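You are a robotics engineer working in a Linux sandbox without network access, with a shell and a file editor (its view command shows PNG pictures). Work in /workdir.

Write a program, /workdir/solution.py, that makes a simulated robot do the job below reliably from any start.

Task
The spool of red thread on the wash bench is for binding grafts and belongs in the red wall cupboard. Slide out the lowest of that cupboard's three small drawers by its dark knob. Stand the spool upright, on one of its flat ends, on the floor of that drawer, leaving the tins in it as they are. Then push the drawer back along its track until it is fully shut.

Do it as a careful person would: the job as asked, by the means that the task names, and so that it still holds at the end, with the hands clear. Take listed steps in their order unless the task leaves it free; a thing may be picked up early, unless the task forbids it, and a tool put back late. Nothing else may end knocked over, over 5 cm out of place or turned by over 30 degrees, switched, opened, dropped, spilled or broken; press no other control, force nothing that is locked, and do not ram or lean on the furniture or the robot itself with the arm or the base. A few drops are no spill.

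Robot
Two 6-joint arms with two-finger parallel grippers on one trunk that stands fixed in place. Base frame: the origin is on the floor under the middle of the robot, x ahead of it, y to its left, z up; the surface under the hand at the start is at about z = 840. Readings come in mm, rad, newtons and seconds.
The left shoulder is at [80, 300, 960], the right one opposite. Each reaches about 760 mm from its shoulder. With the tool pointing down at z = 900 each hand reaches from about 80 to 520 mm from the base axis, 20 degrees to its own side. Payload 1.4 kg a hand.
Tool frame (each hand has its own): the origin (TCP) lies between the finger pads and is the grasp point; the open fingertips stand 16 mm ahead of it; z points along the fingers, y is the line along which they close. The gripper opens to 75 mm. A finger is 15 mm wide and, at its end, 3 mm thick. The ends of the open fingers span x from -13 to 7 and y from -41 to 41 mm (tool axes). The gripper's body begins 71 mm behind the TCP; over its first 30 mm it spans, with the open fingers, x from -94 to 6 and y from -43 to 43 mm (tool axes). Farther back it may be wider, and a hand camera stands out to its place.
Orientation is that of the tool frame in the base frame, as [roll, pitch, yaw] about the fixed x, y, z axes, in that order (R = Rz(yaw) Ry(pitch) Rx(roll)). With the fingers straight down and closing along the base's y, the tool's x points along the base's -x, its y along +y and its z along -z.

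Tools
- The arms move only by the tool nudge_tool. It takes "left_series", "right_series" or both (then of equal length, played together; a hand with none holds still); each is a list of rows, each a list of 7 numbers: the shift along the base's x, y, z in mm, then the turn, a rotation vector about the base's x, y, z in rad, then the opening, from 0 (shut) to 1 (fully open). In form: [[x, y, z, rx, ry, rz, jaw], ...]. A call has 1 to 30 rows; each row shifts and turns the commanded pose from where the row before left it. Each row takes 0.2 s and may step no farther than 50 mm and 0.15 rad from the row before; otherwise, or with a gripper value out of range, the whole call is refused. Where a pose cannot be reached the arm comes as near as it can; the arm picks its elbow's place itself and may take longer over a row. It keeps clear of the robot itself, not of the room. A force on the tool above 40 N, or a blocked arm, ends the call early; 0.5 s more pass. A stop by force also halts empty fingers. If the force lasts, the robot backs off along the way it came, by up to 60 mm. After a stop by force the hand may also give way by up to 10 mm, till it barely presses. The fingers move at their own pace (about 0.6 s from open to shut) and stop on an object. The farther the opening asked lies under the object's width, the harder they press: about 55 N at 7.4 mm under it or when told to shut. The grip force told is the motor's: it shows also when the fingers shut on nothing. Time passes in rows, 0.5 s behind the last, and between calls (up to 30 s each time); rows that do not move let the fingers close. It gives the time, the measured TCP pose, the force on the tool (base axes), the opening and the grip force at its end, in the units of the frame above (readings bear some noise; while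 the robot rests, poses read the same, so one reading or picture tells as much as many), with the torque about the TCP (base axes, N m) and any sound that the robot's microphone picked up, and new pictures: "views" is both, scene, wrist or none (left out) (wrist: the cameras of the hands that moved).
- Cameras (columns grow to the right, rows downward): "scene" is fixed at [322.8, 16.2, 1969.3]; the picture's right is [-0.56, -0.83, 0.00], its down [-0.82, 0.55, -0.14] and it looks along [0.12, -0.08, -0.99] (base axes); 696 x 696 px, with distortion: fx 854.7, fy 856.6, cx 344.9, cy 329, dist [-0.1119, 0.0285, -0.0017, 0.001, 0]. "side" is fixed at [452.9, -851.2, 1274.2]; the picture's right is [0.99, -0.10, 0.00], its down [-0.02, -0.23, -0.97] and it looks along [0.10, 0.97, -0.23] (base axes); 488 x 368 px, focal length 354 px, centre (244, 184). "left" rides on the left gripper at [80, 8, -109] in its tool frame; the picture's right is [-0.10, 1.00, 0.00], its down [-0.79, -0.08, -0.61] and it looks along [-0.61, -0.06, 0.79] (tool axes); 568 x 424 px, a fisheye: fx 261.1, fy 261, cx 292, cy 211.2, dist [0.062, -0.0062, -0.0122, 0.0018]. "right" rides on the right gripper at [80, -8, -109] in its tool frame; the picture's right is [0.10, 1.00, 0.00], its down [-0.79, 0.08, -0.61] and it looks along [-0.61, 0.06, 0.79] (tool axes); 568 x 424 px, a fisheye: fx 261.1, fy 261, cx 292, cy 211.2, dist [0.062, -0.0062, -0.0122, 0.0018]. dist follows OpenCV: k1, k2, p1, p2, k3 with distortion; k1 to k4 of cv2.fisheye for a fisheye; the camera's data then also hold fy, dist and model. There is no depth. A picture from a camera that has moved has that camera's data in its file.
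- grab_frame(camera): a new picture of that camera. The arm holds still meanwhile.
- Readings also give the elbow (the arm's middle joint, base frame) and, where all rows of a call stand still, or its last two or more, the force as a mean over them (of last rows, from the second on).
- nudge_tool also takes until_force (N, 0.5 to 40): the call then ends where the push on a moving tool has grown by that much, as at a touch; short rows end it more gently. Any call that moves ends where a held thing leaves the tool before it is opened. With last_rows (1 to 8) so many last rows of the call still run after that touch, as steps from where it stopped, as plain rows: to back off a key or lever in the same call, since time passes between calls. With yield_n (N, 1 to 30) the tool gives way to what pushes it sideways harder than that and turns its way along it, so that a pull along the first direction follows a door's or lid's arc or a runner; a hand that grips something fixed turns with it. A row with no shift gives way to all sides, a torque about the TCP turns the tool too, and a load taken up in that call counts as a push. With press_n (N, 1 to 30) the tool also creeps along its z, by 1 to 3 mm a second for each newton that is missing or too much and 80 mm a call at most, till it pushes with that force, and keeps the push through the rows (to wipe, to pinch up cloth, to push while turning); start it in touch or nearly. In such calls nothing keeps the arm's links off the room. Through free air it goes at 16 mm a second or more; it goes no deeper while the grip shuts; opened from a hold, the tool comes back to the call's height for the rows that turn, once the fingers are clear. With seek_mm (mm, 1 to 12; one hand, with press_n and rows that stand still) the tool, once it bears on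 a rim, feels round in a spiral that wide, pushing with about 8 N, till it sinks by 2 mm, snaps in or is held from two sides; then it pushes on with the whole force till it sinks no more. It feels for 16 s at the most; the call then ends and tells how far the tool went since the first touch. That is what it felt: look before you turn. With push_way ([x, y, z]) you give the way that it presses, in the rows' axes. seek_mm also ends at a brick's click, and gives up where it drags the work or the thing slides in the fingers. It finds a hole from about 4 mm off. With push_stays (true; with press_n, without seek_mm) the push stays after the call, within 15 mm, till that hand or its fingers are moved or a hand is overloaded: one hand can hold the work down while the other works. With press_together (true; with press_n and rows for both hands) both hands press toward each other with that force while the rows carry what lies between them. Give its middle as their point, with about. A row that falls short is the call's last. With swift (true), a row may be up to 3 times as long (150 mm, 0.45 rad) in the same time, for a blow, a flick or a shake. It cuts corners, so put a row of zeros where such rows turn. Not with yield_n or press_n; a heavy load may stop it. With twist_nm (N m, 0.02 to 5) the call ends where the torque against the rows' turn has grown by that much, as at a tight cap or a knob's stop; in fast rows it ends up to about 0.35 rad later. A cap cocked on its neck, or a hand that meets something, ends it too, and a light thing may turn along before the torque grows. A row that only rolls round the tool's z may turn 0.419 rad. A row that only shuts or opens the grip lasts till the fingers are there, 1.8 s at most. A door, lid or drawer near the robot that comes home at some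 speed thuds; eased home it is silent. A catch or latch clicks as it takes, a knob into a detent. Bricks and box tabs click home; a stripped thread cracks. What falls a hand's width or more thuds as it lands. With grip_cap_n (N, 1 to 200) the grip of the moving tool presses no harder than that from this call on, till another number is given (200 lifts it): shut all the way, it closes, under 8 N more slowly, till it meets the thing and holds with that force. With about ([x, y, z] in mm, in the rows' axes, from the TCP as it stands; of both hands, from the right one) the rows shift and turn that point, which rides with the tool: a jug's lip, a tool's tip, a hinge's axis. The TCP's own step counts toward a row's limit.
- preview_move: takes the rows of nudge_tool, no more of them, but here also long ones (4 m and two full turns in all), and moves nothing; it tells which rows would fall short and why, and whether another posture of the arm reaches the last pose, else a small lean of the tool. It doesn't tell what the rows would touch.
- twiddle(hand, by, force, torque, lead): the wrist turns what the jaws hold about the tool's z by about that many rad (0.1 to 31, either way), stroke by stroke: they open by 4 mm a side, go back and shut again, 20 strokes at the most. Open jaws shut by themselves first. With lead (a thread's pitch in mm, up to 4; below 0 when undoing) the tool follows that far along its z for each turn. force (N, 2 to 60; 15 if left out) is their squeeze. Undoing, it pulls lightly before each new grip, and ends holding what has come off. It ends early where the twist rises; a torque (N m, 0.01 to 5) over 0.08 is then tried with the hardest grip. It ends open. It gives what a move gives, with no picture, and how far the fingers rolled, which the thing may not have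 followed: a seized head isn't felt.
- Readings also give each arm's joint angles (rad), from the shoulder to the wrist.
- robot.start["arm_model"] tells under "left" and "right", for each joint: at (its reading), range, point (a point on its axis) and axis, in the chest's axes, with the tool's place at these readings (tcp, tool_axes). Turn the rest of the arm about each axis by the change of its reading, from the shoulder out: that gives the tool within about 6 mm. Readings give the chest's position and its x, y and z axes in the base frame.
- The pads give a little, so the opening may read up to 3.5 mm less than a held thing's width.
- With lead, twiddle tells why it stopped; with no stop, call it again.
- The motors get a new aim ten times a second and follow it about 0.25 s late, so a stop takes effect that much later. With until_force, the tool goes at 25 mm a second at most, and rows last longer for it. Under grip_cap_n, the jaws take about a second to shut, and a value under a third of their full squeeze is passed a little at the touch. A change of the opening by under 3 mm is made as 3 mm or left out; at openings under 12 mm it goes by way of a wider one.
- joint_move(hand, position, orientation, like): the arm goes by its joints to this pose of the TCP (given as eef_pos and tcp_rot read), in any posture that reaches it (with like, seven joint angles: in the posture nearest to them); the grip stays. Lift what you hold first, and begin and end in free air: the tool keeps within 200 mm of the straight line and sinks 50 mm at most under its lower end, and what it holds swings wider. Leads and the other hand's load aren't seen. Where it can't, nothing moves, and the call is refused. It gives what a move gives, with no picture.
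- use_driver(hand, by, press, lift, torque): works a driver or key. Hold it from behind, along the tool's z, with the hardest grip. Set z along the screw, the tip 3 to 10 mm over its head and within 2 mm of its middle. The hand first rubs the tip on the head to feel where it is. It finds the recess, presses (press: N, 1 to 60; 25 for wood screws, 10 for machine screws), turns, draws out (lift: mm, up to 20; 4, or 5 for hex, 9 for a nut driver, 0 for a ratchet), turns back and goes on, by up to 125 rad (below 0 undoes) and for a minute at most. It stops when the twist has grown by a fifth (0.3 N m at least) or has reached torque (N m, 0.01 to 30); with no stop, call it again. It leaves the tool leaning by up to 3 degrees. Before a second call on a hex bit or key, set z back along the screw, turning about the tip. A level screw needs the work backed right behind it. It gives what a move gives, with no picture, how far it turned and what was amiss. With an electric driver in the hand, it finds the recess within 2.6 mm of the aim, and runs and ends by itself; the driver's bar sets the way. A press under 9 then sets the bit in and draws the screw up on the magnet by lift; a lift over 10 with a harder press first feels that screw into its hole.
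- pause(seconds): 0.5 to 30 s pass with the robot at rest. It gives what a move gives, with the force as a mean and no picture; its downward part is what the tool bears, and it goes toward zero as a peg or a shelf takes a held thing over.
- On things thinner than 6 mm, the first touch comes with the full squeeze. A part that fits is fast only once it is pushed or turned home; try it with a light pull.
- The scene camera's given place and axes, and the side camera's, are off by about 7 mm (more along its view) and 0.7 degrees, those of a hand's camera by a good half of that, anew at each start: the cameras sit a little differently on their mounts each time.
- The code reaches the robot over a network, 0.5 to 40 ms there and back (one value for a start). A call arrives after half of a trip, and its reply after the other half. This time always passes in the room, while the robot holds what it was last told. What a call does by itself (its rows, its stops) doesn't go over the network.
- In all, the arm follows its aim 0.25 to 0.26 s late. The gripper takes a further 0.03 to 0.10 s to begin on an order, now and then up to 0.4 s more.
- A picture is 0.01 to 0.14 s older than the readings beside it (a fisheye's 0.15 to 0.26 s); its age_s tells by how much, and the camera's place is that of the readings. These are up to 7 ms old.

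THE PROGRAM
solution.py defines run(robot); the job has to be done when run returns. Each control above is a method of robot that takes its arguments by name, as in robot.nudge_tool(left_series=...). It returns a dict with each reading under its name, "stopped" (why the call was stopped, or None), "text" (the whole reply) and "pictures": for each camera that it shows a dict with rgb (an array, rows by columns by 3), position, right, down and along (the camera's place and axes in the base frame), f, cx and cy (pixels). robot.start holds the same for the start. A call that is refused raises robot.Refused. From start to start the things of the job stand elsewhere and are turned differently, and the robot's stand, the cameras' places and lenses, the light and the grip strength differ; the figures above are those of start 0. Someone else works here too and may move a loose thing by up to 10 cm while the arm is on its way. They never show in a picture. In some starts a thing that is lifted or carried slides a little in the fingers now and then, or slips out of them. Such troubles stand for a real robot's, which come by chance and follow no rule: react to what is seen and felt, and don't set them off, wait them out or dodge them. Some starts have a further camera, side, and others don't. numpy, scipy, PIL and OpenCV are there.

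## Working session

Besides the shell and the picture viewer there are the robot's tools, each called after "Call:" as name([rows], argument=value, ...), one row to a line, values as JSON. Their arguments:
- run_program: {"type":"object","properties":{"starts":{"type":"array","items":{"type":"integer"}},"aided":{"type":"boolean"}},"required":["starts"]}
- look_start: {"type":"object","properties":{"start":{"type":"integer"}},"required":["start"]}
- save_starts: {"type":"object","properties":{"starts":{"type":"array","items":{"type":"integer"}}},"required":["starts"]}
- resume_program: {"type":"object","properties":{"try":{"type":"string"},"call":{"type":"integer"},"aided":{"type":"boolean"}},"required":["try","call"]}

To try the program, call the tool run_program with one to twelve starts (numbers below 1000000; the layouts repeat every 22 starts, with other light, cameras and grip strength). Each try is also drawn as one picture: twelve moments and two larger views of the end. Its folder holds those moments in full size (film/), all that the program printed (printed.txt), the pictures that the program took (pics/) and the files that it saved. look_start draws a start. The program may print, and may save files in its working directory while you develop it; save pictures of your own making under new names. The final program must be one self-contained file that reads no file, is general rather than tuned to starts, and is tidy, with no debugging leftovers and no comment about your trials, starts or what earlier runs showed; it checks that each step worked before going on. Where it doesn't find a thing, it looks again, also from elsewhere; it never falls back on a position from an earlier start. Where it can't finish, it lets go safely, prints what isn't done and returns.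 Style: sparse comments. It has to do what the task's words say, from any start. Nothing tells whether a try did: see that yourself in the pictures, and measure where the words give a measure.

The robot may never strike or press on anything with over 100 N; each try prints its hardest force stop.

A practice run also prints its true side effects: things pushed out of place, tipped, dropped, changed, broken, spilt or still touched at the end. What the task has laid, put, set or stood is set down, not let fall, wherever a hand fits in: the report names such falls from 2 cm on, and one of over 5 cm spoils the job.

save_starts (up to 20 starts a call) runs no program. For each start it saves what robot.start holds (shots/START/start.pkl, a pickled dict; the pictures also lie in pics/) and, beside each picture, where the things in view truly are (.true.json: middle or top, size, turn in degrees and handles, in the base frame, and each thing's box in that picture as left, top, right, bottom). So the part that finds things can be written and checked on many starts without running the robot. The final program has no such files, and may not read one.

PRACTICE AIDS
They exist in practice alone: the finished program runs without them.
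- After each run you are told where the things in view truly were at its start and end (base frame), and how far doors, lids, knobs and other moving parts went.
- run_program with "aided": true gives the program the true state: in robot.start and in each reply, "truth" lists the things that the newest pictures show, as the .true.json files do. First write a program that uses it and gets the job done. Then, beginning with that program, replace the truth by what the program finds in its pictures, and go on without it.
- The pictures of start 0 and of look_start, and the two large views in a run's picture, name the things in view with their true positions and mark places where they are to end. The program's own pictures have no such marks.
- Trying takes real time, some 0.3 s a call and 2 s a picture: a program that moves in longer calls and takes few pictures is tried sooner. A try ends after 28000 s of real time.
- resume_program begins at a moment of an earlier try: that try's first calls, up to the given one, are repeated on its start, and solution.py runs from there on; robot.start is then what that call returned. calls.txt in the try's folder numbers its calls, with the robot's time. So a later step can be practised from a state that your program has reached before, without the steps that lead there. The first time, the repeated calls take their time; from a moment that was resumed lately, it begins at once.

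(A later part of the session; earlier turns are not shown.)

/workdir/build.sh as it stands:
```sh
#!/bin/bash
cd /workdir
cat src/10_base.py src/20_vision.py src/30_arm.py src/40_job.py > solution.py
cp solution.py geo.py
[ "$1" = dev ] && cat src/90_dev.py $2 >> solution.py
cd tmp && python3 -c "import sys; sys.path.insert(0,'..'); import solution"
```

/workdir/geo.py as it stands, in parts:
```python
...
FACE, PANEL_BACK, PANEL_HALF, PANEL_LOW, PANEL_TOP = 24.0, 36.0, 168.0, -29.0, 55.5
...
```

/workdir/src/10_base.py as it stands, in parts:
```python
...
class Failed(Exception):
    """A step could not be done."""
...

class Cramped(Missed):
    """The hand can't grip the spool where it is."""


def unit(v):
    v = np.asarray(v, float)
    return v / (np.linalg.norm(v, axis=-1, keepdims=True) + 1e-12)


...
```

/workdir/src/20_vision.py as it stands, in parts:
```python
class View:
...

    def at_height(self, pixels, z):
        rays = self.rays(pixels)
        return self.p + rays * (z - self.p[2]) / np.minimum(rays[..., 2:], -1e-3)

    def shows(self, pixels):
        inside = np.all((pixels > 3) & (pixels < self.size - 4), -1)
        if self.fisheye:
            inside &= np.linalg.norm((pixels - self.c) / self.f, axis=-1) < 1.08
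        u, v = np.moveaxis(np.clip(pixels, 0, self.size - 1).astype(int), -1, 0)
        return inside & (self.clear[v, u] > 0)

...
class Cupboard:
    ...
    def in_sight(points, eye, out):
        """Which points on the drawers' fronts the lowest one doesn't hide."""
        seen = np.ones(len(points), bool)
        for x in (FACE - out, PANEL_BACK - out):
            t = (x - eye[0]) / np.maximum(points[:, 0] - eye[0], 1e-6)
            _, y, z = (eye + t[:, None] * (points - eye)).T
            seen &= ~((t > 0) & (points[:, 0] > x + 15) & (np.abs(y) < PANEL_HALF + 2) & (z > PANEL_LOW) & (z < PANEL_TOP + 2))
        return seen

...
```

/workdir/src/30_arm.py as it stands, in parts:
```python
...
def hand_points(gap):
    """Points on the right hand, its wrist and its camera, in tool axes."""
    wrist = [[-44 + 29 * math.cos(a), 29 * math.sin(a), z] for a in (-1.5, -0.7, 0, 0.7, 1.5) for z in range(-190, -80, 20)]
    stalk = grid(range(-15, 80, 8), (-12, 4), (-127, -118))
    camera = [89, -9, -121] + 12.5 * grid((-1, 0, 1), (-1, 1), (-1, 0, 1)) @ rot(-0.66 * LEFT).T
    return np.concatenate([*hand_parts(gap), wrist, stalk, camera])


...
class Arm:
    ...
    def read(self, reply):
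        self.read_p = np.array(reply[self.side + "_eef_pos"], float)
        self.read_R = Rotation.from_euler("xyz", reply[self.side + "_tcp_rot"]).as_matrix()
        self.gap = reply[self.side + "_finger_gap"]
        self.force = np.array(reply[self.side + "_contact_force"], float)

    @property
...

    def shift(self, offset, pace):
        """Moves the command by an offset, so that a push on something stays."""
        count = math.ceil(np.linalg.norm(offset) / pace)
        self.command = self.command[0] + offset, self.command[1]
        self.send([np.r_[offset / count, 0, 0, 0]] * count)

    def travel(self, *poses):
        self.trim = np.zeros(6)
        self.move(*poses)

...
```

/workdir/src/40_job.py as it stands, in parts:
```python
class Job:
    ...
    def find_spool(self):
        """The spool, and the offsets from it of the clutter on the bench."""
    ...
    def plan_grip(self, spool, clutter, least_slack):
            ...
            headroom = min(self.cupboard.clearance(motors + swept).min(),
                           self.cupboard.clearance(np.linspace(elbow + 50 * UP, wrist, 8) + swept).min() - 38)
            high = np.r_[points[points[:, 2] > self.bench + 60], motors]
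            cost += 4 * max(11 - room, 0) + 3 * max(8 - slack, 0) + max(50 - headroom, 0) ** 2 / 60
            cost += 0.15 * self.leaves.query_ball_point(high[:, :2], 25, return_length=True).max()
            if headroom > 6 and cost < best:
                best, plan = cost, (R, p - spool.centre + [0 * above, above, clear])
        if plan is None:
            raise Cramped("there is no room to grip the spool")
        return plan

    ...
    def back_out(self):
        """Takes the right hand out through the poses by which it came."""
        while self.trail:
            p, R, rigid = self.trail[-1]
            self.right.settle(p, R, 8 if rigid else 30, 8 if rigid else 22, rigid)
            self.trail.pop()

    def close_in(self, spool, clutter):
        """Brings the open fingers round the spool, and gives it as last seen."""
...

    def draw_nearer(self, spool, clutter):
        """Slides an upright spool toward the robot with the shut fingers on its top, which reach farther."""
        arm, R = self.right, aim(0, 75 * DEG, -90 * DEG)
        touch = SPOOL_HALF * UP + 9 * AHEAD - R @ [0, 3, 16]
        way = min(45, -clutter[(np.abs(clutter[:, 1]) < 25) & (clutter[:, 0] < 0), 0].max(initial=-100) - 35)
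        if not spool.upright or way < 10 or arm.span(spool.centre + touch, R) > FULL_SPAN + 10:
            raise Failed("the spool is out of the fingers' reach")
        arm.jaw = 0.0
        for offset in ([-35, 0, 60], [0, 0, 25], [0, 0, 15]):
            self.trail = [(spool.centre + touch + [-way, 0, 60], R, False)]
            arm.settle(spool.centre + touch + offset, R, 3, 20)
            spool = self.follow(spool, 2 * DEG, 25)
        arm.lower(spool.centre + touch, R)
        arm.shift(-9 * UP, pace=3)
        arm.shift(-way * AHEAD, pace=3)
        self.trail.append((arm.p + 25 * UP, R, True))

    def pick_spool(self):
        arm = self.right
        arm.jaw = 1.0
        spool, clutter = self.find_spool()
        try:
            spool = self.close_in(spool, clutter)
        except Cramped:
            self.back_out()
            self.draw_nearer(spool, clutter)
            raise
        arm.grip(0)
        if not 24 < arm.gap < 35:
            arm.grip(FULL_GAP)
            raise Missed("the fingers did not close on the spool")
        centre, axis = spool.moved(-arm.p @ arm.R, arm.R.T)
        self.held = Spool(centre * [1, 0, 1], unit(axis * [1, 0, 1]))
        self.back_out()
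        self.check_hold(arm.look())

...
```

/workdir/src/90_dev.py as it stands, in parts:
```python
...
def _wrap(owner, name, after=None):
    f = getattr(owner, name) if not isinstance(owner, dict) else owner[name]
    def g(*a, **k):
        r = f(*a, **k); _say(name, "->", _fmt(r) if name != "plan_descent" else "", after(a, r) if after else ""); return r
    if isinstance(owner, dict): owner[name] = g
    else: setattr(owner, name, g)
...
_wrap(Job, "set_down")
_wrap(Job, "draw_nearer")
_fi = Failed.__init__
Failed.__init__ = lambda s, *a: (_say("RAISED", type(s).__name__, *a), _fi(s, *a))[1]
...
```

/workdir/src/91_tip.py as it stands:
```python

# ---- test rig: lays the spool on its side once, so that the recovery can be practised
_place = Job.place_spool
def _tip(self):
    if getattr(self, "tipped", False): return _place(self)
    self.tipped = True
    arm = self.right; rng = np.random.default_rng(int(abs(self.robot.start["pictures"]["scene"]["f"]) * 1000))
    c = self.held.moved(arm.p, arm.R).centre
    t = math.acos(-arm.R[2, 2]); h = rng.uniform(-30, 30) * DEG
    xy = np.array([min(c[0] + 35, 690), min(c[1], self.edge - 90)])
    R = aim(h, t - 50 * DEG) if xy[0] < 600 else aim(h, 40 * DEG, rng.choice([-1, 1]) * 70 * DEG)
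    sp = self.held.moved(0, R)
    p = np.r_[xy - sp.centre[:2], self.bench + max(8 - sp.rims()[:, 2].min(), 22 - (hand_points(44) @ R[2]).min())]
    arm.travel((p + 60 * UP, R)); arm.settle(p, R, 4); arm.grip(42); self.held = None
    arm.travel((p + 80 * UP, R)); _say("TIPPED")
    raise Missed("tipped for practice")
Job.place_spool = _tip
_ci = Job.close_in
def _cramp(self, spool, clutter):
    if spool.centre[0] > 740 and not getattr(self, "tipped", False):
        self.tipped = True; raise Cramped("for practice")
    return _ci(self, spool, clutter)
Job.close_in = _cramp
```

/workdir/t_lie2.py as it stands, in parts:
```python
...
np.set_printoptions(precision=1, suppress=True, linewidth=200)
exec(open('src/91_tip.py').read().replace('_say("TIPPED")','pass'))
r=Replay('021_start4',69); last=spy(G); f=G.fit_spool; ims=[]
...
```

```bash
cd /workdir && mkdir -p old/src5 && cp src/*.py old/src5/ && python3 - <<'E'
def cut(s,a,b): return s[:s.index(a)]+s[s.index(b):]
p='src/40_job.py'; s=open(p).read()
s=cut(s,"    def draw_nearer","    def pick_spool")
s=s.replace('''        spool, clutter = self.find_spool()
        try:
            spool = self.close_in(spool, clutter)
        except Cramped:
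            self.back_out()
            self.draw_nearer(spool, clutter)
            raise
''','''        spool = self.close_in(*self.find_spool())
''').replace('raise Cramped("there is no room to grip the spool")','raise Failed("the hand cannot reach the spool where it is")')
open(p,'w').write(s)
p='src/30_arm.py'; s=open(p).read()
s=cut(s,"    def shift(self","    def travel"); open(p,'w').write(s)
p='src/10_base.py'; s=open(p).read()
s=cut(s,"class Cramped","def unit"); open(p,'w').write(s)
p='src/20_vision.py'; s=open(p).read()
s=cut(s,"    def at_height","    def shows"); open(p,'w').write(s)
p='src/90_dev.py'; s=open(p).read()
s=s.replace('_wrap(Job, "draw_nearer")\n',''); open(p,'w').write(s)
p='src/91_tip.py'; s=open(p).read()
s=s[:s.index("_ci = Job.close_in")]; open(p,'w').write(s)
E
./build.sh
cat > lint.py <<'E'
import ast,re,collections
s=open('/workdir/solution.py').read(); t=ast.parse(s)
words=collections.Counter(re.findall(r'[A-Za-z_]\w*',s))
for n in ast.walk(t):
    names=[]
    if isinstance(n,(ast.FunctionDef,ast.ClassDef)): names=[n.name]
    elif isinstance(n,ast.Name) and isinstance(n.ctx,ast.Store): names=[n.id]
    elif isinstance(n,ast.Attribute) and isinstance(n.ctx,ast.Store): names=[n.attr]
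    elif isinstance(n,ast.alias): names=[n.asname or n.name]
    elif isinstance(n,ast.arg): names=[n.arg]
    for k in names:
        if words[k]<2: print('unused',k)
for f in ast.walk(t):
    if isinstance(f,ast.FunctionDef):
        st={n.id for n in ast.walk(f) if isinstance(n,ast.Name) and isinstance(n.ctx,ast.Store)}|{a.arg for a in f.args.args}
        ld={n.id for n in ast.walk(f) if isinstance(n,ast.Name) and isinstance(n.ctx,ast.Load)}
        if st-ld-{'_'}: print('unused local',f.name,st-ld-{'_'})
for i,l in enumerate(s.split('\n'),1):
    if len(l)>120: print('long',i,len(l),l.strip()[:60])
print(len(s.split('\n')),'lines')
E
python3 lint.py
```

```text
unused force
long 256 127 seen &= ~((t > 0) & (points[:, 0] > x + 15) & (np.abs(y) < P
long 407 124 wrist = [[-44 + 29 * math.cos(a), 29 * math.sin(a), z] for a
1059 lines
```

```bash
cd /workdir && python3 - <<'E'
p='src/30_arm.py'; s=open(p).read()
s=s.replace('''        self.force = np.array(reply[self.side + "_contact_force"], float)
''','')
s=s.replace('''    wrist = [[-44 + 29 * math.cos(a), 29 * math.sin(a), z] for a in (-1.5, -0.7, 0, 0.7, 1.5) for z in range(-190, -80, 20)]
''','''    wrist = [[-44 + 29 * math.cos(a), 29 * math.sin(a), z]
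             for a in (-1.5, -0.7, 0, 0.7, 1.5) for z in range(-190, -80, 20)]
''')
open(p,'w').write(s)
p='src/20_vision.py'; s=open(p).read()
s=s.replace('''            seen &= ~((t > 0) & (points[:, 0] > x + 15) & (np.abs(y) < PANEL_HALF + 2) & (z > PANEL_LOW) & (z < PANEL_TOP + 2))
''','''            on_panel = (np.abs(y) < PANEL_HALF + 2) & (z > PANEL_LOW) & (z < PANEL_TOP + 2)
            seen &= ~(on_panel & (t > 0) & (points[:, 0] > x + 15))
''')
open(p,'w').write(s)
E
./build.sh; python3 lint.py; ./build.sh dev
```

```text
1060 lines
```

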